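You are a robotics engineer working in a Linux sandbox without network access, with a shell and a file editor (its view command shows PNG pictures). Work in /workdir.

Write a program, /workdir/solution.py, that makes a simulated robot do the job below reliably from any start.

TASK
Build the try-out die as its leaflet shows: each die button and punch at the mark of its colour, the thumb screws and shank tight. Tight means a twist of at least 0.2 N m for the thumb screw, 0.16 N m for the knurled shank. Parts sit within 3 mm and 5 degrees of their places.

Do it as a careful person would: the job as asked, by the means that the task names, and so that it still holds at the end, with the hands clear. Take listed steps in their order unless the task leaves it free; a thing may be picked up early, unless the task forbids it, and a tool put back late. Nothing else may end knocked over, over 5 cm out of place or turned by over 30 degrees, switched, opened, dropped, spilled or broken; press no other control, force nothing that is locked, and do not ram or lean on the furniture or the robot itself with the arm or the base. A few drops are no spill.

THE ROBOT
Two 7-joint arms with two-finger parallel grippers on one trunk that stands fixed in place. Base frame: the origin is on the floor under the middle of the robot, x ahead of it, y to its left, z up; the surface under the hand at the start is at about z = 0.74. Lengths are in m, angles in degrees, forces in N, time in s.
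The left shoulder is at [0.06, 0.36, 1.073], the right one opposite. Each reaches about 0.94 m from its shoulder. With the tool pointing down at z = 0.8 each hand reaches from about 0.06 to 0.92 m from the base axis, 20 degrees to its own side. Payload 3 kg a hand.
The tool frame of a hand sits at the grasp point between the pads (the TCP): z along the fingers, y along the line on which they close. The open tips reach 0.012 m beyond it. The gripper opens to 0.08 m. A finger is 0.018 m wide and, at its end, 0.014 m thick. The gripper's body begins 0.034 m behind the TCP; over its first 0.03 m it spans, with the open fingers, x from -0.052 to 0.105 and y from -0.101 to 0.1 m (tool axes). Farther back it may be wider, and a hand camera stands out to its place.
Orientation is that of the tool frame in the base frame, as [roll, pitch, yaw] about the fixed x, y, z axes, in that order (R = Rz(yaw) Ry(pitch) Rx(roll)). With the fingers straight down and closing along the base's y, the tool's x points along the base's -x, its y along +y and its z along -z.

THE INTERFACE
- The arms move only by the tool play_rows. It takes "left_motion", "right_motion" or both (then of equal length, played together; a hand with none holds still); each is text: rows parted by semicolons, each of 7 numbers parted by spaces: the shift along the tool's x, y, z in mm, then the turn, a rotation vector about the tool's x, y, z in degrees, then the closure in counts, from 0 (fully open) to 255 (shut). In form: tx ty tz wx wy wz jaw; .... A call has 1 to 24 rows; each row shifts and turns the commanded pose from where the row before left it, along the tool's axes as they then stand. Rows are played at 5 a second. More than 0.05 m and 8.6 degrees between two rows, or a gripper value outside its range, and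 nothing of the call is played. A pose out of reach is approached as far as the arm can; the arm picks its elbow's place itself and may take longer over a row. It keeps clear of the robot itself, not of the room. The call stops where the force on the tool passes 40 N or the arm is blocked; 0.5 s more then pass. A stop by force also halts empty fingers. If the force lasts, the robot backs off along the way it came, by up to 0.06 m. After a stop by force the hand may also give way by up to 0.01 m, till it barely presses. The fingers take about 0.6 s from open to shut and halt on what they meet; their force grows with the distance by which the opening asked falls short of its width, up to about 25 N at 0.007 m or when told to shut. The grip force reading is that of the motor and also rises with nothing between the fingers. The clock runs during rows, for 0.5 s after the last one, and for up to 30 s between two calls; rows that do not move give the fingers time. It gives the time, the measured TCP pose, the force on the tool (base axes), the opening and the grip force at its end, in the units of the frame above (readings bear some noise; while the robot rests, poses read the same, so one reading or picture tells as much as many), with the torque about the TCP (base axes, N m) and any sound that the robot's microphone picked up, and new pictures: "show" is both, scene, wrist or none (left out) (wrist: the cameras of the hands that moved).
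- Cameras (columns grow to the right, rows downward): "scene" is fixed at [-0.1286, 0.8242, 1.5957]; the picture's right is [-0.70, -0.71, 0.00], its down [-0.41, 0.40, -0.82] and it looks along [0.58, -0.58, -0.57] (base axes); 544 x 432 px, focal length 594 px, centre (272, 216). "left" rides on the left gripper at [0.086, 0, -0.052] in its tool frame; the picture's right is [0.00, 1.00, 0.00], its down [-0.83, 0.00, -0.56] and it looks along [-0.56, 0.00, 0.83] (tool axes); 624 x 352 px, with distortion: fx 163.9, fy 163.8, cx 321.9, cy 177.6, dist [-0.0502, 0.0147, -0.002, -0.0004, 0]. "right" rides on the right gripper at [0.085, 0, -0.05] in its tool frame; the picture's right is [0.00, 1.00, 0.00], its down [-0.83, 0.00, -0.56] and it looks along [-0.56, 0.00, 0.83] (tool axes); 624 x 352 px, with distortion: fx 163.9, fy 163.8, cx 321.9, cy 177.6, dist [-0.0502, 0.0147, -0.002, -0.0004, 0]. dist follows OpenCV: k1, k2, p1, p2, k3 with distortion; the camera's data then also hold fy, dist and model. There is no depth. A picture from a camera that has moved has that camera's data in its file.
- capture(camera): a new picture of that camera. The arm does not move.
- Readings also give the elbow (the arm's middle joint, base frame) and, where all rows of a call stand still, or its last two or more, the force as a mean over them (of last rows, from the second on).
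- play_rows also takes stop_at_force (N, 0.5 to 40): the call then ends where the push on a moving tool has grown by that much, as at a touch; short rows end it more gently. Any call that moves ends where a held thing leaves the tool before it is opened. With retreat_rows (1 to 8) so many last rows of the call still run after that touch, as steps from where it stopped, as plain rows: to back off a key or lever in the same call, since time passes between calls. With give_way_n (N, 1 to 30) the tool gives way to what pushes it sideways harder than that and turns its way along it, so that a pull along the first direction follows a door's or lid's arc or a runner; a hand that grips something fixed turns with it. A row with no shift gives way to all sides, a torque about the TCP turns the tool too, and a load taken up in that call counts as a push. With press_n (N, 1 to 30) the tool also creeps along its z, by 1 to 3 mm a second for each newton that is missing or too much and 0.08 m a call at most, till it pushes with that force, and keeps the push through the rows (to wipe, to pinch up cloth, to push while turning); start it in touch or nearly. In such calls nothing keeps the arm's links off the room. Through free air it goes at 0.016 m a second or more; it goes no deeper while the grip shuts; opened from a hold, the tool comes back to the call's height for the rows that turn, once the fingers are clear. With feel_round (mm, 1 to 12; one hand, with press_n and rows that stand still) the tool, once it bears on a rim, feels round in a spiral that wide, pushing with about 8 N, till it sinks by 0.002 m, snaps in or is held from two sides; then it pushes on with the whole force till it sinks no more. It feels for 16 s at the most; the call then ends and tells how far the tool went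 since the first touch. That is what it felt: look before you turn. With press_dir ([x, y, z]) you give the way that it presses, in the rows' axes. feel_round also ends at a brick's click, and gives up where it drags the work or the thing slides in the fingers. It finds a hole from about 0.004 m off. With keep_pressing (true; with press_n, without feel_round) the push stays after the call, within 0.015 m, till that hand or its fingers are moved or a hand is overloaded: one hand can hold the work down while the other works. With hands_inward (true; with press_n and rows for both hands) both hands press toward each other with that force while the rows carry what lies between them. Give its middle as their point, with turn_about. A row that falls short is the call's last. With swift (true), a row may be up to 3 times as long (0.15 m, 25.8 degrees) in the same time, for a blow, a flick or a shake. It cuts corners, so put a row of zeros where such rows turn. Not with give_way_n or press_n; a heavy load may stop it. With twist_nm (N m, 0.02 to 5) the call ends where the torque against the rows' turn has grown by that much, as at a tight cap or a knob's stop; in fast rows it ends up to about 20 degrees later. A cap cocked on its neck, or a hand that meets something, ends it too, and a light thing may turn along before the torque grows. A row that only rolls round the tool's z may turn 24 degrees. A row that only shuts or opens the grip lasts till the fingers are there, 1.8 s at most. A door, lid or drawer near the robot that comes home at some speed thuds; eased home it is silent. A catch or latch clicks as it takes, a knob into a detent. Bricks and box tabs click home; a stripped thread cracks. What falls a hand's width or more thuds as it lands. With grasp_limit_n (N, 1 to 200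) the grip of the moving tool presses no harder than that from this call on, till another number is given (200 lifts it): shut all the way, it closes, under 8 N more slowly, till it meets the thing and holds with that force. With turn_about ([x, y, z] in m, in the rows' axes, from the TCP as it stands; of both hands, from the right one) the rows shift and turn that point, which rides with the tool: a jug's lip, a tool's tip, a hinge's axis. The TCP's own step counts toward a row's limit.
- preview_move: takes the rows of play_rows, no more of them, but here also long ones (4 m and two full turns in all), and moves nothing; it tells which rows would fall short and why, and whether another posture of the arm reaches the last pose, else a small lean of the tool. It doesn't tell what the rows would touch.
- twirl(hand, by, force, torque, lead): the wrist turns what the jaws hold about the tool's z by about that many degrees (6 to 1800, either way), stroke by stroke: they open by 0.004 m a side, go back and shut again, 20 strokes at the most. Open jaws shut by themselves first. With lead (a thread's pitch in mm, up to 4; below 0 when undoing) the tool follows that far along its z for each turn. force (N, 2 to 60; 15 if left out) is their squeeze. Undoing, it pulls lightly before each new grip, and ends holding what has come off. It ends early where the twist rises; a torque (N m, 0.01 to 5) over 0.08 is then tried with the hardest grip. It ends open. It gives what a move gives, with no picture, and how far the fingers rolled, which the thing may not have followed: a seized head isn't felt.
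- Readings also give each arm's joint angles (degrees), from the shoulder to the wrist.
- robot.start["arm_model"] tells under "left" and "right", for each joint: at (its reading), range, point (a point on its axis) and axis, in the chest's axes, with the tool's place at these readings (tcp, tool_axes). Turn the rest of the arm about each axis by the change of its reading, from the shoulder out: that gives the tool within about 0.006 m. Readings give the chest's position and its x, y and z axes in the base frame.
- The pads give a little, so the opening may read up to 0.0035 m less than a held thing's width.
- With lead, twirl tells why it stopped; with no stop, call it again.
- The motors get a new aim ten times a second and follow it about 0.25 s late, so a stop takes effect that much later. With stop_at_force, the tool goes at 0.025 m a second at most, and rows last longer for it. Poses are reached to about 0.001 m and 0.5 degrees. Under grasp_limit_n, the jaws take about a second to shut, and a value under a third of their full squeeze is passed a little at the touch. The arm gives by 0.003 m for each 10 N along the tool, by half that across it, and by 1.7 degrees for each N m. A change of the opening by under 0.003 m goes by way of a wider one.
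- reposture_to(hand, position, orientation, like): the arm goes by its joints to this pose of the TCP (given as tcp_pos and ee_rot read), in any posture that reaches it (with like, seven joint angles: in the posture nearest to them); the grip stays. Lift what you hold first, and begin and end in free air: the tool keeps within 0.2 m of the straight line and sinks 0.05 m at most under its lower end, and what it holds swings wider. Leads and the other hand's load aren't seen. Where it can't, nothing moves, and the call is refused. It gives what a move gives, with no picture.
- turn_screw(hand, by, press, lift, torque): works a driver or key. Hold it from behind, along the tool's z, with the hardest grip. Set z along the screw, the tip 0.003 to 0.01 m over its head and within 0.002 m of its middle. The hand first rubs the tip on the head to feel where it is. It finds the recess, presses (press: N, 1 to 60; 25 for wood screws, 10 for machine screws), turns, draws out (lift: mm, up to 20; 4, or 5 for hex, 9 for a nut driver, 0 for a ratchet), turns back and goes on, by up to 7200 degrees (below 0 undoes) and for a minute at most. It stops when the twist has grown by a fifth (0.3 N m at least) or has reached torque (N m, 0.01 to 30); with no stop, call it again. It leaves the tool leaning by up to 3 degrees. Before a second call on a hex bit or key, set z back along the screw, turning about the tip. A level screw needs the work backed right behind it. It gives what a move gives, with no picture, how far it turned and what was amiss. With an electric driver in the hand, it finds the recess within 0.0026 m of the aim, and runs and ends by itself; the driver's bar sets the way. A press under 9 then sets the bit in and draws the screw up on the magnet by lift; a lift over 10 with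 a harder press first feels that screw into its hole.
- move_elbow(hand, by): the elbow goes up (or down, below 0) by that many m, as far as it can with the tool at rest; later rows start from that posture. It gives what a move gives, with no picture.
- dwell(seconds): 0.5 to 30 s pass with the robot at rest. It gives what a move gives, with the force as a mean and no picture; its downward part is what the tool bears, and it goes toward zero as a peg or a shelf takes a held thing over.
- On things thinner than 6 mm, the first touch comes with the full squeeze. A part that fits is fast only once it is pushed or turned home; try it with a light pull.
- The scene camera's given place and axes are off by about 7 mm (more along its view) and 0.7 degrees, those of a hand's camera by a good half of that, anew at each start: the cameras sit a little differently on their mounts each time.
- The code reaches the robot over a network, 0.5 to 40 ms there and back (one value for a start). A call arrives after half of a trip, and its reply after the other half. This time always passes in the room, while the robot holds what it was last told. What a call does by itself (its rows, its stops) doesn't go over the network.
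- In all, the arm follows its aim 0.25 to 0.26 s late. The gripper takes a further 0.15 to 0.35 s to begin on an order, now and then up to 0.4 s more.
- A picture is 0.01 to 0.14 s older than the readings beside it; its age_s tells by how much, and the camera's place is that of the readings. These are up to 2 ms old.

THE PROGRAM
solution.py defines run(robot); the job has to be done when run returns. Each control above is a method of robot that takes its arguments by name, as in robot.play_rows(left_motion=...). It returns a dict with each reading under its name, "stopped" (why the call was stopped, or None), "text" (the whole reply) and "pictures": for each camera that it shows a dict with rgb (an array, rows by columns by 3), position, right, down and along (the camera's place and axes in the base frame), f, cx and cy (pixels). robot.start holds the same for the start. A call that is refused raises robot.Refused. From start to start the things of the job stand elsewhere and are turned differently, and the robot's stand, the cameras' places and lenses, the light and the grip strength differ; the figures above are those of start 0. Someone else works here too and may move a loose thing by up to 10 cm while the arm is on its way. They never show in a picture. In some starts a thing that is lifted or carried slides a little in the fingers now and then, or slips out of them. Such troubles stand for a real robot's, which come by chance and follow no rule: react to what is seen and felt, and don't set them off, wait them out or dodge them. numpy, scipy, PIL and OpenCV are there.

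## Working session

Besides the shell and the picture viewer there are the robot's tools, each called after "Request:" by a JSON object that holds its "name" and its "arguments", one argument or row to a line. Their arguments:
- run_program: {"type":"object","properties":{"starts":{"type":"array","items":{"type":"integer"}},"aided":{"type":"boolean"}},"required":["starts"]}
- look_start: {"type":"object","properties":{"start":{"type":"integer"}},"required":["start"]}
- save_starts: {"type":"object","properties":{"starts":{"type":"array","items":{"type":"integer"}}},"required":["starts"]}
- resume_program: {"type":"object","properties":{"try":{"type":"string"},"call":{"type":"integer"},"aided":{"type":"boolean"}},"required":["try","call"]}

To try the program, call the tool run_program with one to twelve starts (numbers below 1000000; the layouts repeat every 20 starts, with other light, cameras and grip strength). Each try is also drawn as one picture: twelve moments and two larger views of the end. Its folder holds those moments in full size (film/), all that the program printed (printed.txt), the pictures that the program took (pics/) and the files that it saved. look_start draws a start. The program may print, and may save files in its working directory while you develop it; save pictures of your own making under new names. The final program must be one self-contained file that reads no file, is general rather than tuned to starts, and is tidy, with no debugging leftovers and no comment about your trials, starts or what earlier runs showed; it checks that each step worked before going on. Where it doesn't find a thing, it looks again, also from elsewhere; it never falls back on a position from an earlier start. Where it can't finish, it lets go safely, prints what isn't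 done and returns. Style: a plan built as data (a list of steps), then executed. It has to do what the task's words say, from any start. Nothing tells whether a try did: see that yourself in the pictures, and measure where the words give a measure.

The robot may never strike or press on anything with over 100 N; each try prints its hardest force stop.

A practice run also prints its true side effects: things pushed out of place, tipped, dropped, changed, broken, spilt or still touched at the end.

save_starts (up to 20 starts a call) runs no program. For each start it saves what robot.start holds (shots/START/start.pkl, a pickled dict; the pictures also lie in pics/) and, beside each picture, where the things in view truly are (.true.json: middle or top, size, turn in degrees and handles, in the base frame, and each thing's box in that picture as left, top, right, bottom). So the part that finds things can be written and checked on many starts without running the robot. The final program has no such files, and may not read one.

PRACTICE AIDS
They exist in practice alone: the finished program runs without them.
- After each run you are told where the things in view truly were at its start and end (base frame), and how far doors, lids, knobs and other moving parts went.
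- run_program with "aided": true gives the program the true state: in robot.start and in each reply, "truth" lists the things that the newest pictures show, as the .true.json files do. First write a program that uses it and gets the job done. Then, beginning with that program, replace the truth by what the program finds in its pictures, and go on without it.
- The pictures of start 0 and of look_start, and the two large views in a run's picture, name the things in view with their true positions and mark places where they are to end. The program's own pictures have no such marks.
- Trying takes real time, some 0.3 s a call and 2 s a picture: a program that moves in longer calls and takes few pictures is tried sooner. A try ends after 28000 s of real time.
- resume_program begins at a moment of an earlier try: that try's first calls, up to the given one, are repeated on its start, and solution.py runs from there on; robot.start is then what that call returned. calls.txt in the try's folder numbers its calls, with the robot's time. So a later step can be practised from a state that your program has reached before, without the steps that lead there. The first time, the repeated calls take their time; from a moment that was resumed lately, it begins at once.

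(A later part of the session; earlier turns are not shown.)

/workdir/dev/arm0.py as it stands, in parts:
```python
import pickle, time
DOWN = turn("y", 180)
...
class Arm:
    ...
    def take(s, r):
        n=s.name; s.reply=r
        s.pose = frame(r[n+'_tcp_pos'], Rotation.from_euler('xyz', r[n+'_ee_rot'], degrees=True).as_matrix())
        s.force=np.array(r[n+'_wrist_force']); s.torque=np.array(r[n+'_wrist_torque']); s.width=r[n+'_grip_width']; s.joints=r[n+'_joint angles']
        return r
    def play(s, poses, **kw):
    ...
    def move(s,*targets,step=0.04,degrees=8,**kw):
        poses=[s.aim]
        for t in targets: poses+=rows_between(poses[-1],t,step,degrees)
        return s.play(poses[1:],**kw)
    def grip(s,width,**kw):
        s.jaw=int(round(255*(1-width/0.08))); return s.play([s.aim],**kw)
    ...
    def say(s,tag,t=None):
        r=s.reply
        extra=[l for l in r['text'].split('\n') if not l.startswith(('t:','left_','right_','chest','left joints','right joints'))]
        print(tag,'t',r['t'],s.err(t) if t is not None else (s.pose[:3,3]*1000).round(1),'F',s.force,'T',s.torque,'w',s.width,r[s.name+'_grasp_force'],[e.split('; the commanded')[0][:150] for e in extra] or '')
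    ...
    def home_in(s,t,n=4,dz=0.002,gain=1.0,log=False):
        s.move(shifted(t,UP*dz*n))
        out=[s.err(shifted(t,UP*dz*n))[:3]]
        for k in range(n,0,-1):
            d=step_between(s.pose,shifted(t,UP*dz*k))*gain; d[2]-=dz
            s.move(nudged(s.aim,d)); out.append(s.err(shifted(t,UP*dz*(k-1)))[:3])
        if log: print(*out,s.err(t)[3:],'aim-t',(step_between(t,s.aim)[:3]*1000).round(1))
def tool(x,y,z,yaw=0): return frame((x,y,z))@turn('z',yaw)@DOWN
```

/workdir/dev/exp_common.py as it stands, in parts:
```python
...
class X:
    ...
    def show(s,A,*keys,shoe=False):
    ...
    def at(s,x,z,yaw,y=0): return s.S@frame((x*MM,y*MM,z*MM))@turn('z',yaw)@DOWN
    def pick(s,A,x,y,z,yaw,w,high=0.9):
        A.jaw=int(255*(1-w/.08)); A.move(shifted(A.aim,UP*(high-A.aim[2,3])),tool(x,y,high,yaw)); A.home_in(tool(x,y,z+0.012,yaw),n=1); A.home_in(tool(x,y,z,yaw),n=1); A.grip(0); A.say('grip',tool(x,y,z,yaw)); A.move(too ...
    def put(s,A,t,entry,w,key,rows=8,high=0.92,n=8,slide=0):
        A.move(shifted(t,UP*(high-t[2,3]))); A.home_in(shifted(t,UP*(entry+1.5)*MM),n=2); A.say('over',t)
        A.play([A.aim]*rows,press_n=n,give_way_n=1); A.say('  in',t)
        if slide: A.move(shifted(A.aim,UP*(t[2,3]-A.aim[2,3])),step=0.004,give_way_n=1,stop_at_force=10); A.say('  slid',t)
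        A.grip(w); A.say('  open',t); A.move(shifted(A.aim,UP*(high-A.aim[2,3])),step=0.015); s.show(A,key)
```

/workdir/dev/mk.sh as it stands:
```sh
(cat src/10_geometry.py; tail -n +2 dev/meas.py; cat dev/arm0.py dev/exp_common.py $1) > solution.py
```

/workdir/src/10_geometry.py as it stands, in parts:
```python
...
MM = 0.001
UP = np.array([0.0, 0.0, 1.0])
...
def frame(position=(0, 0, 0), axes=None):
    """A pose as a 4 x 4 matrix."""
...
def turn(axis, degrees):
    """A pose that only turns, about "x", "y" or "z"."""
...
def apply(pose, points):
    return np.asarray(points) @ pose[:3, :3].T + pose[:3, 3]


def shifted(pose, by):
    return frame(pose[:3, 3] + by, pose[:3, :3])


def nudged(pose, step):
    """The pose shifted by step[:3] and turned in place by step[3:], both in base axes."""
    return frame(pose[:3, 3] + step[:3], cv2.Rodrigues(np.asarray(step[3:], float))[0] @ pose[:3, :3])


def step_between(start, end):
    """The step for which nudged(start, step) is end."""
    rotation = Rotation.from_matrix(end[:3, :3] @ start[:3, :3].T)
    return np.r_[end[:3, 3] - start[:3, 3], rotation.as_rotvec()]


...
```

Request:
{"name": "resume_program", "arguments": {
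  "try": "006_start0",
  "call": 69,
  "aided": true
}}

```text
start 0: the program ran to its end; ended at 197 s after 92 calls; force stops 0; side effects: none; picture: runs/008_start0/film.png
truly, at the start (base frame, m): die shoe middle [0.613, -0.175, 0.792], turned 69.0 degrees; gold die button middle [0.528, 0.245, 0.75], turned -138.0 degrees; gold punch middle [0.773, 0.246, 0.769], turned -100.0 degrees; black die button middle [0.57, 0.338, 0.762], turned -105.0 degrees; black punch middle [0.779, 0.194, 0.769], turned -143.0 degrees; silver die button middle [0.572, 0.263, 0.762], turned -90.0 degrees; silver punch middle [0.747, 0.357, 0.782], turned -30.0 degrees; brass collar middle [0.643, 0.227, 0.76], turned -167.0 degrees; die spring middle [0.668, 0.006, 0.755], turned 134.0 degrees; brass collar middle [0.609, 0.351, 0.76], turned 70.0 degrees; die spring middle [0.768, 0.145, 0.755], turned 83.0 degrees; guide plate middle [0.757, -0.443, 0.767], turned -90.0 degrees; punch plate middle [0.613, -0.442, 0.768], turned -90.0 degrees; top plate middle [0.685, -0.443, 0.775], turned -90.0 degrees; thumb screw middle [0.631, 0.148, 0.775], turned -90.0 degrees; thumb screw middle [0.671, 0.084, 0.761], turned -78.0 degrees
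truly, at the end (base frame, m): die shoe middle [0.59, -0.102, 0.792], turned 93.0 degrees; gold die button middle [0.591, -0.126, 0.764], turned -167.0 degrees; gold punch middle [0.773, 0.246, 0.769], turned -100.0 degrees; black die button middle [0.591, -0.102, 0.764], turned -145.0 degrees; black punch middle [0.779, 0.194, 0.769], turned -143.0 degrees; silver die button middle [0.59, -0.077, 0.764], turned -134.0 degrees; silver punch middle [0.747, 0.357, 0.782], turned -30.0 degrees; brass collar middle [0.594, -0.177, 0.77], turned -143.0 degrees; die spring middle [0.668, 0.006, 0.755], turned 134.0 degrees; brass collar middle [0.587, -0.026, 0.77], turned 94.0 degrees; die spring middle [0.768, 0.145, 0.755], turned 83.0 degrees; guide plate middle [0.757, -0.443, 0.767], turned -90.0 degrees; punch plate middle [0.613, -0.442, 0.768], turned -90.0 degrees; top plate middle [0.685, -0.443, 0.775], turned -90.0 degrees; thumb screw middle [0.631, 0.148, 0.775], turned -90.0 degrees; thumb screw middle [0.671, 0.084, 0.761], turned -78.0 degrees
.2  0.2] F [ 0.  -0.1 -0.6] T [ 0.01 -0.01  0.  ] w 0.0146 25.1 
over t 92.0 [-0.3 -0.4  9.6  0.1  0.  -0.1] F [ 0.5  0.3 -0.5] T [0.02 0.03 0.06] w 0.0146 25.2 
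  in t 94.1 [ 0.5 -0.2  0.3 -0.1 -0.2 -0.2] F [ 1.2 -0.5  6.5] T [-0.03  0.    0.02] w 0.0146 24.5 
  open t 95.6 [ 0.5 -0.2  0.3 -0.1 -0.2 -0.2] F [0.  0.4 0. ] T [-0.01  0.    0.02] w 0.0233 0.1 
grip t 106.5 [-0.6  0.8 -0.5 -0.2 -0.2  0.2] F [-0.1  1.1  0.1] T [-0.01 -0.01 -0.05] w 0.0148 25.0 
over t 113.7 [-0.1  0.2 10.3  0.1  0.1  0.1] F [ 0.2 -0.7 -0.3] T [0.01 0.02 0.01] w 0.015 25.1 
  in t 115.8 [ 0.4  0.1 -0.3 -0.  -0.1  0.1] F [-1.5  0.9  7.8] T [-0.01  0.04 -0.04] w 0.015 24.8 
  open t 117.7 [ 0.4  0.1 -0.3 -0.  -0.1  0.1] F [ 0.7 -0.2 -0.8] T [-0.01  0.01  0.02] w 0.024 0.1 
grip t 128.1 [ 0.   0.9 -0.2  0.1  0.2 -0.3] F [-0.1 -0.1 -0.2] T [ 0.    0.   -0.04] w 0.0236 24.9 
over t 135.3 [-0.2  0.7 46.2 -0.1 -0.2  0. ] F [-0.1  0.1 -1. ] T [-0.03 -0.01 -0.01] w 0.0236 24.7 
  in t 136.7 [-0.8  0.5 34.3 -0.1 -0.2  0. ] F [ 1.1 -0.1 -0.7] T [-0.02 -0.02 -0.01] w 0.0236 25.2 
  slid t 139.0 [-0.9  0.2  0.  -0.1 -0.2  0. ] F [-0.8 -0.7 -0.3] T [ 0.02 -0.02  0.02] w 0.0236 24.8 
  open t 140.1 [-0.8  0.2  0.   0.2  0.2  0. ] F [ 0.1 -0.2 -0.2] T [0.02 0.   0.02] w 0.0327 0.1 
grip t 151.0 [-0.1  0.1  0.1 -0.3  0.2 -0.4] F [ 1.2  0.1 -0.4] T [ 0.01 -0.02 -0.02] w 0.0235 24.8 
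over t 157.9 [-0.7 -0.  45.4 -0.2 -0.   0.2] F [-0.1 -0.4 -1.4] T [0.02 0.04 0.05] w 0.0234 25.3 
  in t 159.3 [-0.2 -0.2 33.5 -0.1 -0.1  0.2] F [1.8 2.  0.1] T [ 0.05 -0.04 -0.03] w 0.0234 24.9 
  slid t 161.6 [-0.1 -0.1  1.2 -0.1 -0.1  0.2] F [1.5 2.  1.2] T [ 0.04 -0.03 -0.05] w 0.0234 24.7 
  open t 162.7 [-0.8 -0.8 -0.1 -0.1 -0.1  0.2] F [ 0.   0.1 -0.6] T [-0.04 -0.06  0.  ] w 0.0319 0.1 
    q04 brass collar in shoe [76.  -0.8 30. ] in tool [ -0.5   0.4 148.7] 94.0 0
grip t 176.7 [-1.  -0.4  0.5 -0.3 -0.  -0. ] F [-0.3  0.   0.1] T [ 0.06 -0.07  0.03] w 0.04 25.5 
    q05 guide plate in shoe [-349.3 -148.8   27. ] in tool [-1.000e-01 -2.000e-01  1.072e+02] -90.0 0
    shoe [0.59, -0.102, 0.792] 93.0 [ 590.74 -101.24] 92.76
over t 189.3 [-0.1 -0.4 59.7  0.3  0.2 -0.1] F [-0.1  0.   0.2] T [0.03 0.01 0.07] w 0.0 19.8 
  in t 190.8 [ 0.3 -0.1 43.1  0.3  0.2 -0.1] F [-0.6  0.1  0.2] T [ 0.01 -0.01  0.  ] w 0.0 19.1 
  slid t 193.5 [ 0.6  0.1  0.1  0.2  0.2 -0.1] F [-0.2  0.7 -0.4] T [ 0.01 -0.01 -0.02] w 0.0 19.5 
  open t 194.7 [ 0.6  0.1  0.2  0.2  0.2 -0.1] F [-0.5 -0.5 -0.7] T [ 0.   -0.01  0.02] w 0.0497 0.0
```

```bash
cd /workdir; head -n 14 runs/008_start0/printed.txt; tail -n 1 runs/008_start0/calls.txt
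```

```text
    shoe [0.59, -0.102, 0.792] 93.0 [ 590.14 -101.98] 93.0
grip t 84.3 [-0.2 -0.2  0.3  0.1  0.2  0.2] F [ 0.  -0.1 -0.6] T [ 0.01 -0.01  0.  ] w 0.0146 25.1 
over t 92.0 [-0.3 -0.4  9.6  0.1  0.  -0.1] F [ 0.5  0.3 -0.5] T [0.02 0.03 0.06] w 0.0146 25.2 
  in t 94.1 [ 0.5 -0.2  0.3 -0.1 -0.2 -0.2] F [ 1.2 -0.5  6.5] T [-0.03  0.    0.02] w 0.0146 24.5 
  open t 95.6 [ 0.5 -0.2  0.3 -0.1 -0.2 -0.2] F [0.  0.4 0. ] T [-0.01  0.    0.02] w 0.0233 0.1 
grip t 106.5 [-0.6  0.8 -0.5 -0.2 -0.2  0.2] F [-0.1  1.1  0.1] T [-0.01 -0.01 -0.05] w 0.0148 25.0 
over t 113.7 [-0.1  0.2 10.3  0.1  0.1  0.1] F [ 0.2 -0.7 -0.3] T [0.01 0.02 0.01] w 0.015 25.1 
  in t 115.8 [ 0.4  0.1 -0.3 -0.  -0.1  0.1] F [-1.5  0.9  7.8] T [-0.01  0.04 -0.04] w 0.015 24.8 
  open t 117.7 [ 0.4  0.1 -0.3 -0.  -0.1  0.1] F [ 0.7 -0.2 -0.8] T [-0.01  0.01  0.02] w 0.024 0.1 
grip t 128.1 [ 0.   0.9 -0.2  0.1  0.2 -0.3] F [-0.1 -0.1 -0.2] T [ 0.    0.   -0.04] w 0.0236 24.9 
over t 135.3 [-0.2  0.7 46.2 -0.1 -0.2  0. ] F [-0.1  0.1 -1. ] T [-0.03 -0.01 -0.01] w 0.0236 24.7 
  in t 136.7 [-0.8  0.5 34.3 -0.1 -0.2  0. ] F [ 1.1 -0.1 -0.7] T [-0.02 -0.02 -0.01] w 0.0236 25.2 
  slid t 139.0 [-0.9  0.2  0.  -0.1 -0.2  0. ] F [-0.8 -0.7 -0.3] T [ 0.02 -0.02  0.02] w 0.0236 24.8 
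  open t 140.1 [-0.8  0.2  0.   0.2  0.2  0. ] F [ 0.1 -0.2 -0.2] T [0.02 0.   0.02] w 0.0327 0.1 
161 197.4 s capture
```

```bash
cd /workdir; sed -i 's/^import pickle, time/import pickle, time\nnp.set_printoptions(suppress=True)/' dev/arm0.py; cat > dev/e7.py <<'E'
def run(robot):
    x=X(robot);L,R=x.L,x.R; R.jaw=90
    x.S=frame((.5901,-.102,.74))@turn('z',93)
    for z,step in ((.774,0.002),(.770,0.002),(.770,0.02)):
        R.jaw=76; R.move(tool(.7575,-.4428,.9,-90)); R.home_in(tool(.7575,-.4428,z,-90),n=1); R.grip(0); R.say('grip')
        for k in range(2):
            R.move(shifted(R.aim,UP*2*step),step=step); R.say('up')
        x.show(R,'guide'); R.say('rest')
        R.move(tool(.7575,-.4428,z,-90),step=0.004,stop_at_force=8); R.grip(0.056)
E
sh dev/mk.sh dev/e7.py; sed -n 138,150p runs/008_start0/calls.txt
```

```text
138 167.9 s play_rows
139 171.8 s play_rows
140 173.0 s play_rows
141 173.7 s play_rows
142 174.4 s play_rows
143 175.1 s play_rows
144 176.7 s play_rows
145 178.6 s play_rows
146 179.6 s dwell
147 179.6 s capture
148 182.5 s play_rows
149 185.4 s play_rows
150 186.4 s dwell
```

Request:
{"name": "resume_program", "arguments": {
  "try": "008_start0",
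  "call": 161,
  "aided": true
}}

```text
start 0: the program ran to its end; ended at 245 s after 31 calls; force stops 0; side effects: none; picture: runs/009_start0/film.png
truly, at the start (base frame, m): die shoe middle [0.613, -0.175, 0.792], turned 69.0 degrees; gold die button middle [0.528, 0.245, 0.75], turned -138.0 degrees; gold punch middle [0.773, 0.246, 0.769], turned -100.0 degrees; black die button middle [0.57, 0.338, 0.762], turned -105.0 degrees; black punch middle [0.779, 0.194, 0.769], turned -143.0 degrees; silver die button middle [0.572, 0.263, 0.762], turned -90.0 degrees; silver punch middle [0.747, 0.357, 0.782], turned -30.0 degrees; brass collar middle [0.643, 0.227, 0.76], turned -167.0 degrees; die spring middle [0.668, 0.006, 0.755], turned 134.0 degrees; brass collar middle [0.609, 0.351, 0.76], turned 70.0 degrees; die spring middle [0.768, 0.145, 0.755], turned 83.0 degrees; guide plate middle [0.757, -0.443, 0.767], turned -90.0 degrees; punch plate middle [0.613, -0.442, 0.768], turned -90.0 degrees; top plate middle [0.685, -0.443, 0.775], turned -90.0 degrees; thumb screw middle [0.631, 0.148, 0.775], turned -90.0 degrees; thumb screw middle [0.671, 0.084, 0.761], turned -78.0 degrees
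truly, at the end (base frame, m): die shoe middle [0.59, -0.102, 0.792], turned 93.0 degrees; gold die button middle [0.591, -0.126, 0.764], turned -167.0 degrees; gold punch middle [0.773, 0.246, 0.769], turned -100.0 degrees; black punch middle [0.779, 0.194, 0.769], turned -143.0 degrees; silver punch middle [0.747, 0.357, 0.782], turned -30.0 degrees; brass collar middle [0.645, 0.232, 0.76], turned -156.0 degrees; die spring middle [0.668, 0.006, 0.755], turned 134.0 degrees; brass collar middle [0.609, 0.351, 0.76], turned 70.0 degrees; die spring middle [0.768, 0.145, 0.755], turned 83.0 degrees; guide plate middle [0.591, -0.102, 0.779], turned 93.0 degrees; punch plate middle [0.613, -0.442, 0.768], turned -90.0 degrees; top plate middle [0.685, -0.443, 0.775], turned -90.0 degrees; thumb screw middle [0.631, 0.148, 0.775], turned -90.0 degrees; thumb screw middle [0.671, 0.084, 0.761], turned -78.0 degrees; knurled shank middle [0.699, 0.184, 0.772], turned -123.0 degrees; plate board middle [0.685, -0.443, 0.751], turned -90.0 degrees
grip t 204.8 [ 733.  -391.7  827.5] F [ 0.7 -1.3  1.8] T [-0.02  0.02  0.  ] w 0.0002 18.2 
up t 205.9 [ 732.1 -392.8  832. ] F [-0.4  0.2  1.2] T [0.   0.04 0.  ] w 0.0002 18.8 
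up t 207.0 [ 731.1 -392.   835.5] F [ 0.2  0.7 -0.8] T [0.05 0.03 0.  ] w 0.0002 18.5 
rest t 208.0 [ 731.2 -392.1  835.4] F [-0.2 -0.1  0.2] T [0.   0.02 0.  ] w 0.0002 18.5 
grip t 219.6 [ 711.1 -373.6  816.6] F [-1.2 -0.6 -0.2] T [-0.01  0.03  0.01] w 0.0 19.1 
up t 220.8 [ 710.6 -373.5  821.4] F [-0.2  0.3  0.3] T [0.   0.04 0.03] w 0.0 19.6 
up t 221.9 [ 710.3 -373.3  824.8] F [-1.2  0.1  1. ] T [-0.02 -0.03  0.02] w 0.0 19.5 
rest t 222.9 [ 710.3 -373.3  824.7] F [-0.3  0.   0.8] T [ 0.01  0.   -0.01] w 0.0 19.5 
grip t 235.7 [ 769.4 -400.6  779. ] F [-1.9 -1.3  0.9] T [ 0.26 -0.23  0.17] w 0.0001 20.1 ['stops so far: 1']
up t 236.8 [ 768.1 -400.8  819.3] F [ 0.7 -0.9 -1.3] T [ 0.02 -0.02  0.  ] w 0.0001 19.8 ['stops so far: 1']
up t 237.9 [ 766.1 -402.4  858.5] F [0.  0.  0.7] T [ 0.01 -0.02  0.  ] w 0.0001 19.8 ['stops so far: 1']
rest t 238.9 [ 766.2 -402.1  858.5] F [-0.5 -0.3  0.4] T [-0.01  0.    0.01] w 0.0001 19.4 ['stops so far: 1']
```

```bash
cd /workdir; cat > dev/e8.py <<'E'
def run(robot):
    x=X(robot);L,R=x.L,x.R
    R.move(tool(.45,-.45,1.1))
    S=frame((.61305,-.1752,.74))@turn('z',69.05)
    p=apply(S,(.076,0,.085))
    L.move(tool(p[0],p[1],.92,-30)); L.grip(0.03); L.home_in(tool(*p,-30),n=1); L.grip(0)
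    L.move(tool(.585,-.02,p[2],-30),step=0.006); L.move(nudged(L.aim,step_between(L.aim,L.pose)*0.7))
    L.grip(0.04); L.move(shifted(L.aim,UP*0.07)); L.move(tool(.59,-.1,.9,0)); x.show(L,shoe=True)
    x.pick(L,.6426,.2274,.768,-20,.036); x.put(L,x.at(-76,104-28,-90),28+16,.032,'collar',slide=1,rows=4)
    x.pick(L,.609,.351,.768,-20,.036); x.put(L,x.at(76,104-28,-90),28+16,.032,'collar',slide=1,rows=4)
    L.move(tool(.55,.3,.95))
    def plate(px,py,z,yaw,key):
        R.move(tool(.6,-.4,.92,0)); R.jaw=76; R.move(tool(px,py,.88,yaw)); R.home_in(tool(px,py,z+.02,yaw),n=1); R.home_in(tool(px,py,z,yaw),n=1); R.grip(0); R.say('grip')
        R.move(shifted(R.aim,UP*0.012),step=0.002); x.show(R,key); R.say('rest')
        R.move(shifted(R.aim,UP*0.1),step=0.01); R.move(tool(.6,-.3,.89,0),step=0.02,degrees=6)
    plate(.7575,-.4428,.770,-90,'guide')
    R.move(x.at(0,135,0),step=0.02,degrees=6); x.show(R,'guide',shoe=True)
    x.put(R,x.at(0,38+8+12,0),104-38-12,.05,'guide',slide=1,rows=5,high=0.88)
    R.move(tool(.6,-.4,.92,0))
    L.move(tool(.59,-.1,.9,0)); x.show(L,shoe=True)
    x.pick(L,.6675,.0065,.771,-20,.034); x.put(L,x.at(-76,48+31,-90),104-48,.032,'spring',slide=1,rows=4,high=.9)
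    x.pick(L,.768,.145,.773,-75,.030); x.put(L,x.at(76,48+33,-90),104-48,.032,'spring',slide=1,rows=4,high=.9)
    L.move(tool(.55,.3,.95))
    plate(.6135,-.4421,.771,-90,'punch plate')
    R.move(x.at(0,135,180),step=0.02,degrees=6); x.show(R,'punch plate',shoe=True)
    x.put(R,x.at(0,78+9,180),104-78,.05,'punch plate',slide=1,rows=5,high=0.88)
    R.move(tool(.6,-.4,.92,0))
    L.move(tool(.59,-.1,.9,0)); x.show(L,shoe=True)
    x.pick(L,.7728,.2461,.74+56,-30,.026); x.put(L,x.at(-25,39+56+8,-170),51-8,.024,'gold punch',slide=1,rows=8,high=.91)
    x.pick(L,.7788,.1941,.74+56,-30,.026); x.put(L,x.at(0,39+56+8,-170),51-8,.024,'black punch',slide=1,rows=8,high=.91)
    x.pick(L,.7472,.3572,.752+56,0,.026); x.put(L,x.at(25,39+56+8,-170),51-8,.024,'silver punch',slide=1,rows=8,high=.91)
    L.move(tool(.55,.3,.95))
    plate(.6854,-.4427,.773,-90,'top plate')
    R.move(tool(.55,-.15,1.0,0)); L.move(frame((.55,.0,.90))@turn('z',-90)@turn('y',-65)@DOWN); x.show(L); L.move(tool(.55,.3,.95))
    R.move(x.at(0,135,180),step=0.02,degrees=6); x.show(R,'top plate',shoe=True)
    x.put(R,x.at(0,90+11,180),9,.05,'top plate',rows=8,high=0.88)
    R.move(tool(.6,-.4,.92,0))
    L.move(tool(.59,-.1,.92,0)); x.show(L,shoe=True)
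    for (px,py,pz),sx,z,key,entry,lead in (((.631,.148,.754+40),-48,82+40,'thumb',24,1.0),((.6705,.0842,.74+40),48,82+40,'thumb',24,1.0),((.6988,.1842,.752+35),0,106+35,'shank',10,1.25)):
        x.pick(L,px,py,pz,-60,.036); t=x.at(sx,z,-150)
        L.move(shifted(t,UP*0.05)); L.home_in(shifted(t,UP*(entry+1.5)*MM),n=2); L.say('over',t)
        L.play([L.aim]*12,press_n=6,give_way_n=1); L.say('  in',t); x.show(L,key)
        for k in range(5):
            r=L.take(robot.twirl(hand='left',by=1080,force=15,torque=0.3,lead=lead)); L.aim=L.pose; L.jaw=int(255*(1-L.width/.08)); print(r['text'].split('chest axes')[1][60:]); L.say('twirl',t); x.show(L,key)
            if r['stopped']: break
        L.move(shifted(L.aim,UP*0.05))
    x.show(L,'',shoe=True)
E
sh dev/mk.sh dev/e8.py
```

```text
(no output)
```

Request:
{"name": "run_program", "arguments": {
  "starts": [0],
  "aided": true
}}

```text
start 0: the program ran to its end; ended at 1005 s after 1044 calls; force stops 14, the hardest at 56 N; side effects: none; picture: runs/010_start0/film.png
truly, at the start (base frame, m): die shoe middle [0.613, -0.175, 0.792], turned 69.0 degrees; gold die button middle [0.528, 0.245, 0.75], turned -138.0 degrees; gold punch middle [0.773, 0.246, 0.769], turned -100.0 degrees; black die button middle [0.57, 0.338, 0.762], turned -105.0 degrees; black punch middle [0.779, 0.194, 0.769], turned -143.0 degrees; silver die button middle [0.572, 0.263, 0.762], turned -90.0 degrees; silver punch middle [0.747, 0.357, 0.782], turned -30.0 degrees; brass collar middle [0.643, 0.227, 0.76], turned -167.0 degrees; die spring middle [0.668, 0.006, 0.755], turned 134.0 degrees; brass collar middle [0.609, 0.351, 0.76], turned 70.0 degrees; die spring middle [0.768, 0.145, 0.755],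 turned 83.0 degrees; guide plate middle [0.757, -0.443, 0.767], turned -90.0 degrees; punch plate middle [0.613, -0.442, 0.768], turned -90.0 degrees; top plate middle [0.685, -0.443, 0.775], turned -90.0 degrees; thumb screw middle [0.631, 0.148, 0.775], turned -90.0 degrees; thumb screw middle [0.671, 0.084, 0.761], turned -78.0 degrees
truly, at the end (base frame, m): die shoe middle [0.59, -0.102, 0.792], turned 93.0 degrees; gold die button middle [0.528, 0.245, 0.75], turned -138.0 degrees; gold punch middle [0.773, 0.246, 0.769], turned -100.0 degrees; black die button middle [0.57, 0.336, 0.762], turned -105.0 degrees; black punch middle [0.779, 0.194, 0.769], turned -143.0 degrees; silver die button middle [0.572, 0.262, 0.762], turned -89.0 degrees; silver punch middle [0.775, 0.394, 0.746], turned -59.0 degrees; brass collar middle [0.594, -0.178, 0.77], turned -143.0 degrees; die spring middle [0.595, -0.178, 0.803], turned 158.0 degrees; brass collar middle [0.587, -0.026, 0.77], turned 101.0 degrees; die spring middle [0.587, -0.026, 0.803], turned 162.0 degrees; guide plate middle [0.59, -0.102, 0.783], turned 93.0 degrees; punch plate middle [0.59, -0.102, 0.824], turned -87.0 degrees; top plate middle [0.687, -0.442, 0.775], turned -90.0 degrees; thumb screw middle [0.632, 0.146, 0.775], turned -78.0 degrees; thumb screw middle [0.61, 0.048, 0.749], turned -113.0 degrees
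[0.   0.04 0.  ] w 0.0002 0.1 ['stops so far: 10, the hardest at 56 N']
so far: 10, the hardest at 56 N
fingers rolled: 0.0
strokes: 0
stopped: the jaws are shut, and hold nothing
twirl t 758.9 [ 1.1  0.1 -4.   0.   0.1 -0.3] F [ 0.  -0.2 -0.2] T [0.   0.01 0.01] w 0.0002 0.1 ['stops so far: 10, the hardest at 56 N', 'fingers rolled: 0.0', 'strokes: 0', 'stopped: the jaws are shut, and hold nothing']
grip t 870.3 [   -48.1     17.9 -39366.1     -1.4     -3.9      0.1] F [-0.4 -0.1  0.5] T [-0.02  0.    0.01] w 0.0 19.8 ['stops so far: 11, the hardest at 56 N']
over t 882.2 [-0.5  0.4 25.7  0.2 -0.1  0.1] F [ 0.1  0.2 -0.7] T [0.03 0.04 0.  ] w 0.0001 0.1 ['stops so far: 12, the hardest at 56 N']
  in t 885.1 [-0.4  0.4 -5.   0.2 -0.1  0. ] F [ 0.2 -0.4 -0.8] T [ 0.   -0.01 -0.02] w 0.0001 0.1 ['stops so far: 12, the hardest at 56 N']
so far: 12, the hardest at 56 N
fingers rolled: 0.0
strokes: 0
stopped: the jaws are shut, and hold nothing
twirl t 888.1 [-0.4  0.4 -4.9  0.2 -0.1  0. ] F [-0.2 -0.7  0.3] T [-0.02 -0.01 -0.02] w 0.0001 0.0 ['stops so far: 12, the hardest at 56 N', 'fingers rolled: 0.0', 'strokes: 0', 'stopped: the jaws are shut, and hold nothing']
    q24 thumb screw in shoe [148.7 -27.2   9. ] in tool [ 72.8  73.7 108.5] -113.0 73
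grip t 984.1 [   -39.       6.5 -34384.4     -1.1     -3.7      0.1] F [ 0.5 -0.8 -0.8] T [ 0.03  0.05 -0.04] w 0.0 19.8 ['stops so far: 13, the hardest at 56 N']
over t 995.6 [-0.6  0.2 11.6  0.2 -0.3  0.2] F [ 0.   0.5 -0.1] T [ 0.   -0.03  0.  ] w 0.0 0.1 ['stops so far: 14, the hardest at 56 N']
  in t 998.5 [ -0.1   0.2 -19.1   0.2  -0.3   0.2] F [-0.4 -0.3  0. ] T [-0.01 -0.01 -0.02] w 0.0 0.0 ['stops so far: 14, the hardest at 56 N']
so far: 14, the hardest at 56 N
fingers rolled: 0.0
strokes: 0
stopped: the jaws are shut, and hold nothing
twirl t 1001.6 [ -0.1   0.1 -18.8   0.2  -0.3   0.2] F [ 0.6 -0.1  0.2] T [0. 0. 0.] w 0.0 0.0 ['stops so far: 14, the hardest at 56 N', 'fingers rolled: 0.0', 'strokes: 0', 'stopped: the jaws are shut, and hold nothing']
    shoe [0.59, -0.102, 0.792] 93.0 [ 590.31 -101.97] 92.83
    q27 die shoe in shoe [-0.   0.3 52. ] in tool [ -0.6  -1.9 121. ] 93.0 0
    q27 die spring in shoe [-76.2  -0.9  63. ] in tool [-67.  -39.1 109.7] 158.0 0
    q27 die spring in shoe [76.  -0.5 63. ] in tool [ 64.7  37.2 110.3] 162.0 0
    q27 guide plate in shoe [-0.   0.3 43. ] in tool [ -0.6  -1.9 130. ] 93.0 0
    q27 punch plate in shoe [-0.   0.3 84. ] in tool [-0.6 -1.6 89. ] -87.0 0
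```

```bash
cd /workdir; grep -v "^  open\|^over" runs/010_start0/printed.txt | sed 's/ T \[[^]]*\]//; s/  */ /g' | head -n 62 | tail -n +8 | cut -c1-230
```

```text
 slid t 59.2 [-0. -0.1 0.1 -0.2 -0.2 0. ] F [ 1.2 -0.9 0. ] w 0.0235 25.0 
 q02 brass collar in shoe [75.7 -0.8 30. ] in tool [ -0.2 0.6 148.8] 100.0 0
grip t 75.4 [ 757.8 -443.4 770.5] F [-1. 0.9 1.8] w 0.0399 24.6 
 q03 guide plate in shoe [-349.4 -150.5 40. ] in tool [0.9 0.3 3.2] -90.0 0
rest t 78.3 [ 757.7 -443.9 783.2] F [ 0. -0.7 -5.6] w 0.0399 25.0 
 shoe [0.59, -0.102, 0.792] 93.0 [ 590.27 -101.44] 93.04
 q04 guide plate in shoe [ -0.5 1.3 132. ] in tool [1. 0.3 4. ] 93.0 0
 in t 93.6 [ 0.1 0.2 40.9 0. -0.1 -0. ] F [-0.1 0.5 -5. ] w 0.0399 25.3 
 slid t 96.3 [ 0.1 0.1 0.5 0. -0.2 -0.1] F [-0.5 0.9 -5. ] w 0.0399 24.8 
 q05 guide plate in shoe [-0.5 0.3 43. ] in tool [ 1.3 1.4 97.4] 93.0 0
 shoe [0.59, -0.102, 0.792] 93.0 [ 590.32 -101.76] 92.91
grip t 112.9 [ 0.1 0.4 -1.4 0. 0.1 -0.1] F [-0.2 0.9 0. ] w 0.0218 24.8 
 in t 119.7 [-0.4 0.2 44.7 -0.2 -0.2 0.2] F [ 0.2 -0.5 0.3] w 0.0218 25.0 
 slid t 122.7 [-0.3 0.3 0.6 -0.2 -0.2 0.2] F [ 0.1 -0.1 -0.3] w 0.0217 24.7 
 q07 die spring in shoe [-75.4 -0.9 63. ] in tool [-0.7 0.4 96.6] 158.0 0
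grip t 133.6 [ 0.5 0. -1.6 0. 0.2 -0.2] F [0.1 0.6 0.3] w 0.0211 24.9 
 in t 141.7 [ 1. 0.4 43.2 0. 0. -0. ] F [ 0.5 0.3 -0.7] w 0.0211 24.8 
 slid t 144.4 [ 0.9 0.3 1.1 -0.1 -0. -0. ] F [ 0.1 0. -0.6] w 0.0211 24.8 
 q08 die spring in shoe [75.8 -0.5 63. ] in tool [-0.1 -0.8 95.8] 162.0 0
grip t 159.4 [ 613.1 -441.9 770.7] F [-0.8 0. 0.4] w 0.04 24.5 
 q09 punch plate in shoe [-340.9 -5.4 41. ] in tool [-0.2 -0.1 2.3] -90.0 0
rest t 162.3 [ 613.1 -441.8 783.3] F [ 0.3 -0.5 -5.5] w 0.04 25.0 
 shoe [0.59, -0.102, 0.792] 93.0 [ 590.12 -101.62] 92.98
 q10 punch plate in shoe [ -0.4 -0.9 126. ] in tool [-0.4 0.1 7.4] -87.0 0
 in t 177.5 [ 0.4 -0.1 14.3 -0.1 -0.1 -0.2] F [-0.1 1.5 -6.2] w 0.04 25.0 
 slid t 178.8 [ 0.4 0.1 3.9 0.3 -0.2 -0.2] F [-0.5 0.9 2.9] w 0.0399 24.5 
 q11 punch plate in shoe [-0.4 -0.9 84. ] in tool [-0.8 -0.6 52.2] -87.0 0
 shoe [0.59, -0.102, 0.792] 93.0 [ 590.26 -102.13] 93.14
grip t 334.5 [ -99.4 17.5 -55364.1 -0.5 -4.9 -0.3] F [1. 0.6 0.1] w 0.0 19.5 ['stops so far: 1, the hardest at 40 N']
 in t 348.6 [-0. -0.2 17.1 0.2 0. 0.4] F [-0.3 -0.3 0.1] w 0.0 0.0 ['stops so far: 2, the hardest at 46 N']
 slid t 350.1 [0.7 0.1 0.6 0.2 0. 0.4] F [ 0.2 0.4 -0.1] w 0.0 0.0 ['stops so far: 2, the hardest at 46 N']
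grip t 406.1 [ -62.5 11.4 -55463.6 -0.2 1. -0.1] F [-0.5 -0.3 0.1] w 0.0 19.7 ['stops so far: 5, the hardest at 56 N']
 in t 418.2 [ 1.1 -0.6 18.1 -0.1 -0.1 0.1] F [-0.9 -0.1 -0.4] w 0.0 0.0 ['stops so far: 6, the hardest at 56 N']
 slid t 419.7 [ 0.9 -0.9 0.5 -0.1 -0.1 0.1] F [-0.4 -1.3 0.7] w 0.0 0.0 ['stops so far: 6, the hardest at 56 N']
grip t 568.2 [ -70. -2.9 -55365.8 -0.2 -6.1 -0.3] F [-0.2 -0.2 -0.2] w 0.0 19.4 ['stops so far: 7, the hardest at 56 N']
 in t 582.8 [ 0.1 -1. 18.4 -0.2 0.1 0.1] F [ 0. -0.4 -0.6] w 0.0 0.1 ['stops so far: 8, the hardest at 56 N']
 slid t 584.3 [ 0.2 -0.6 -0.6 -0.2 0.1 0.1] F [0.1 0.5 0.4] w 0.0 0.1 ['stops so far: 8, the hardest at 56 N']
grip t 598.5 [ 686.2 -442.9 772.5] F [-0.4 0.1 -0.3] w 0.0399 24.8 ['stops so far: 8, the hardest at 56 N']
 q16 top plate in shoe [-345.6 -76.9 47. ] in tool [ 0.3 0.1 -2.3] -90.0 0
rest t 601.4 [ 685.9 -443.3 784.7] F [-1.5 -0.2 -1.9] w 0.0399 24.5 ['stops so far: 8, the hardest at 56 N']
 shoe [0.59, -0.102, 0.792] 93.0 [ 590.5 -101.57] 92.79
 in t 625.0 [ 0.4 -0.9 1.1 0.3 0. 0.3] F [-1.2 0.1 8.2] w 0.0 19.8 ['stops so far: 8, the hardest at 56 N']
 shoe [0.59, -0.102, 0.792] 93.0 [ 590.22 -101.9 ] 92.86
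grip t 741.0 [ -44.2 15.7 -39336.7 -0.7 -2. 0.2] F [-1.2 -0.8 0.1] w 0.0 19.8 ['stops so far: 9, the hardest at 56 N']
 in t 755.9 [ 1.1 0.1 -4.2 0. 0.1 -0.3] F [ 0.5 0.1 -0.5] w 0.0002 0.1 ['stops so far: 10, the hardest at 56 N']
so far: 10, the hardest at 56 N
fingers rolled: 0.0
strokes: 0
stopped: the jaws are shut, and hold nothing
twirl t 758.9 [ 1.1 0.1 -4. 0. 0.1 -0.3] F [ 0. -0.2 -0.2] w 0.0002 0.1 ['stops so far: 10, the hardest at 56 N', 'fingers rolled: 0.0', 'strokes: 0', 'stopped: the jaws are shut, and hold nothing']
grip t 870.3 [ -48.1 17.9 -39366.1 -1.4 -3.9 0.1] F [-0.4 -0.1 0.5] w 0.0 19.8 ['stops so far: 11, the hardest at 56 N']
 in t 885.1 [-0.4 0.4 -5. 0.2 -0.1 0. ] F [ 0.2 -0.4 -0.8] w 0.0001 0.1 ['stops so far: 12, the hardest at 56 N']
so far: 12, the hardest at 56 N
fingers rolled: 0.0
strokes: 0
```

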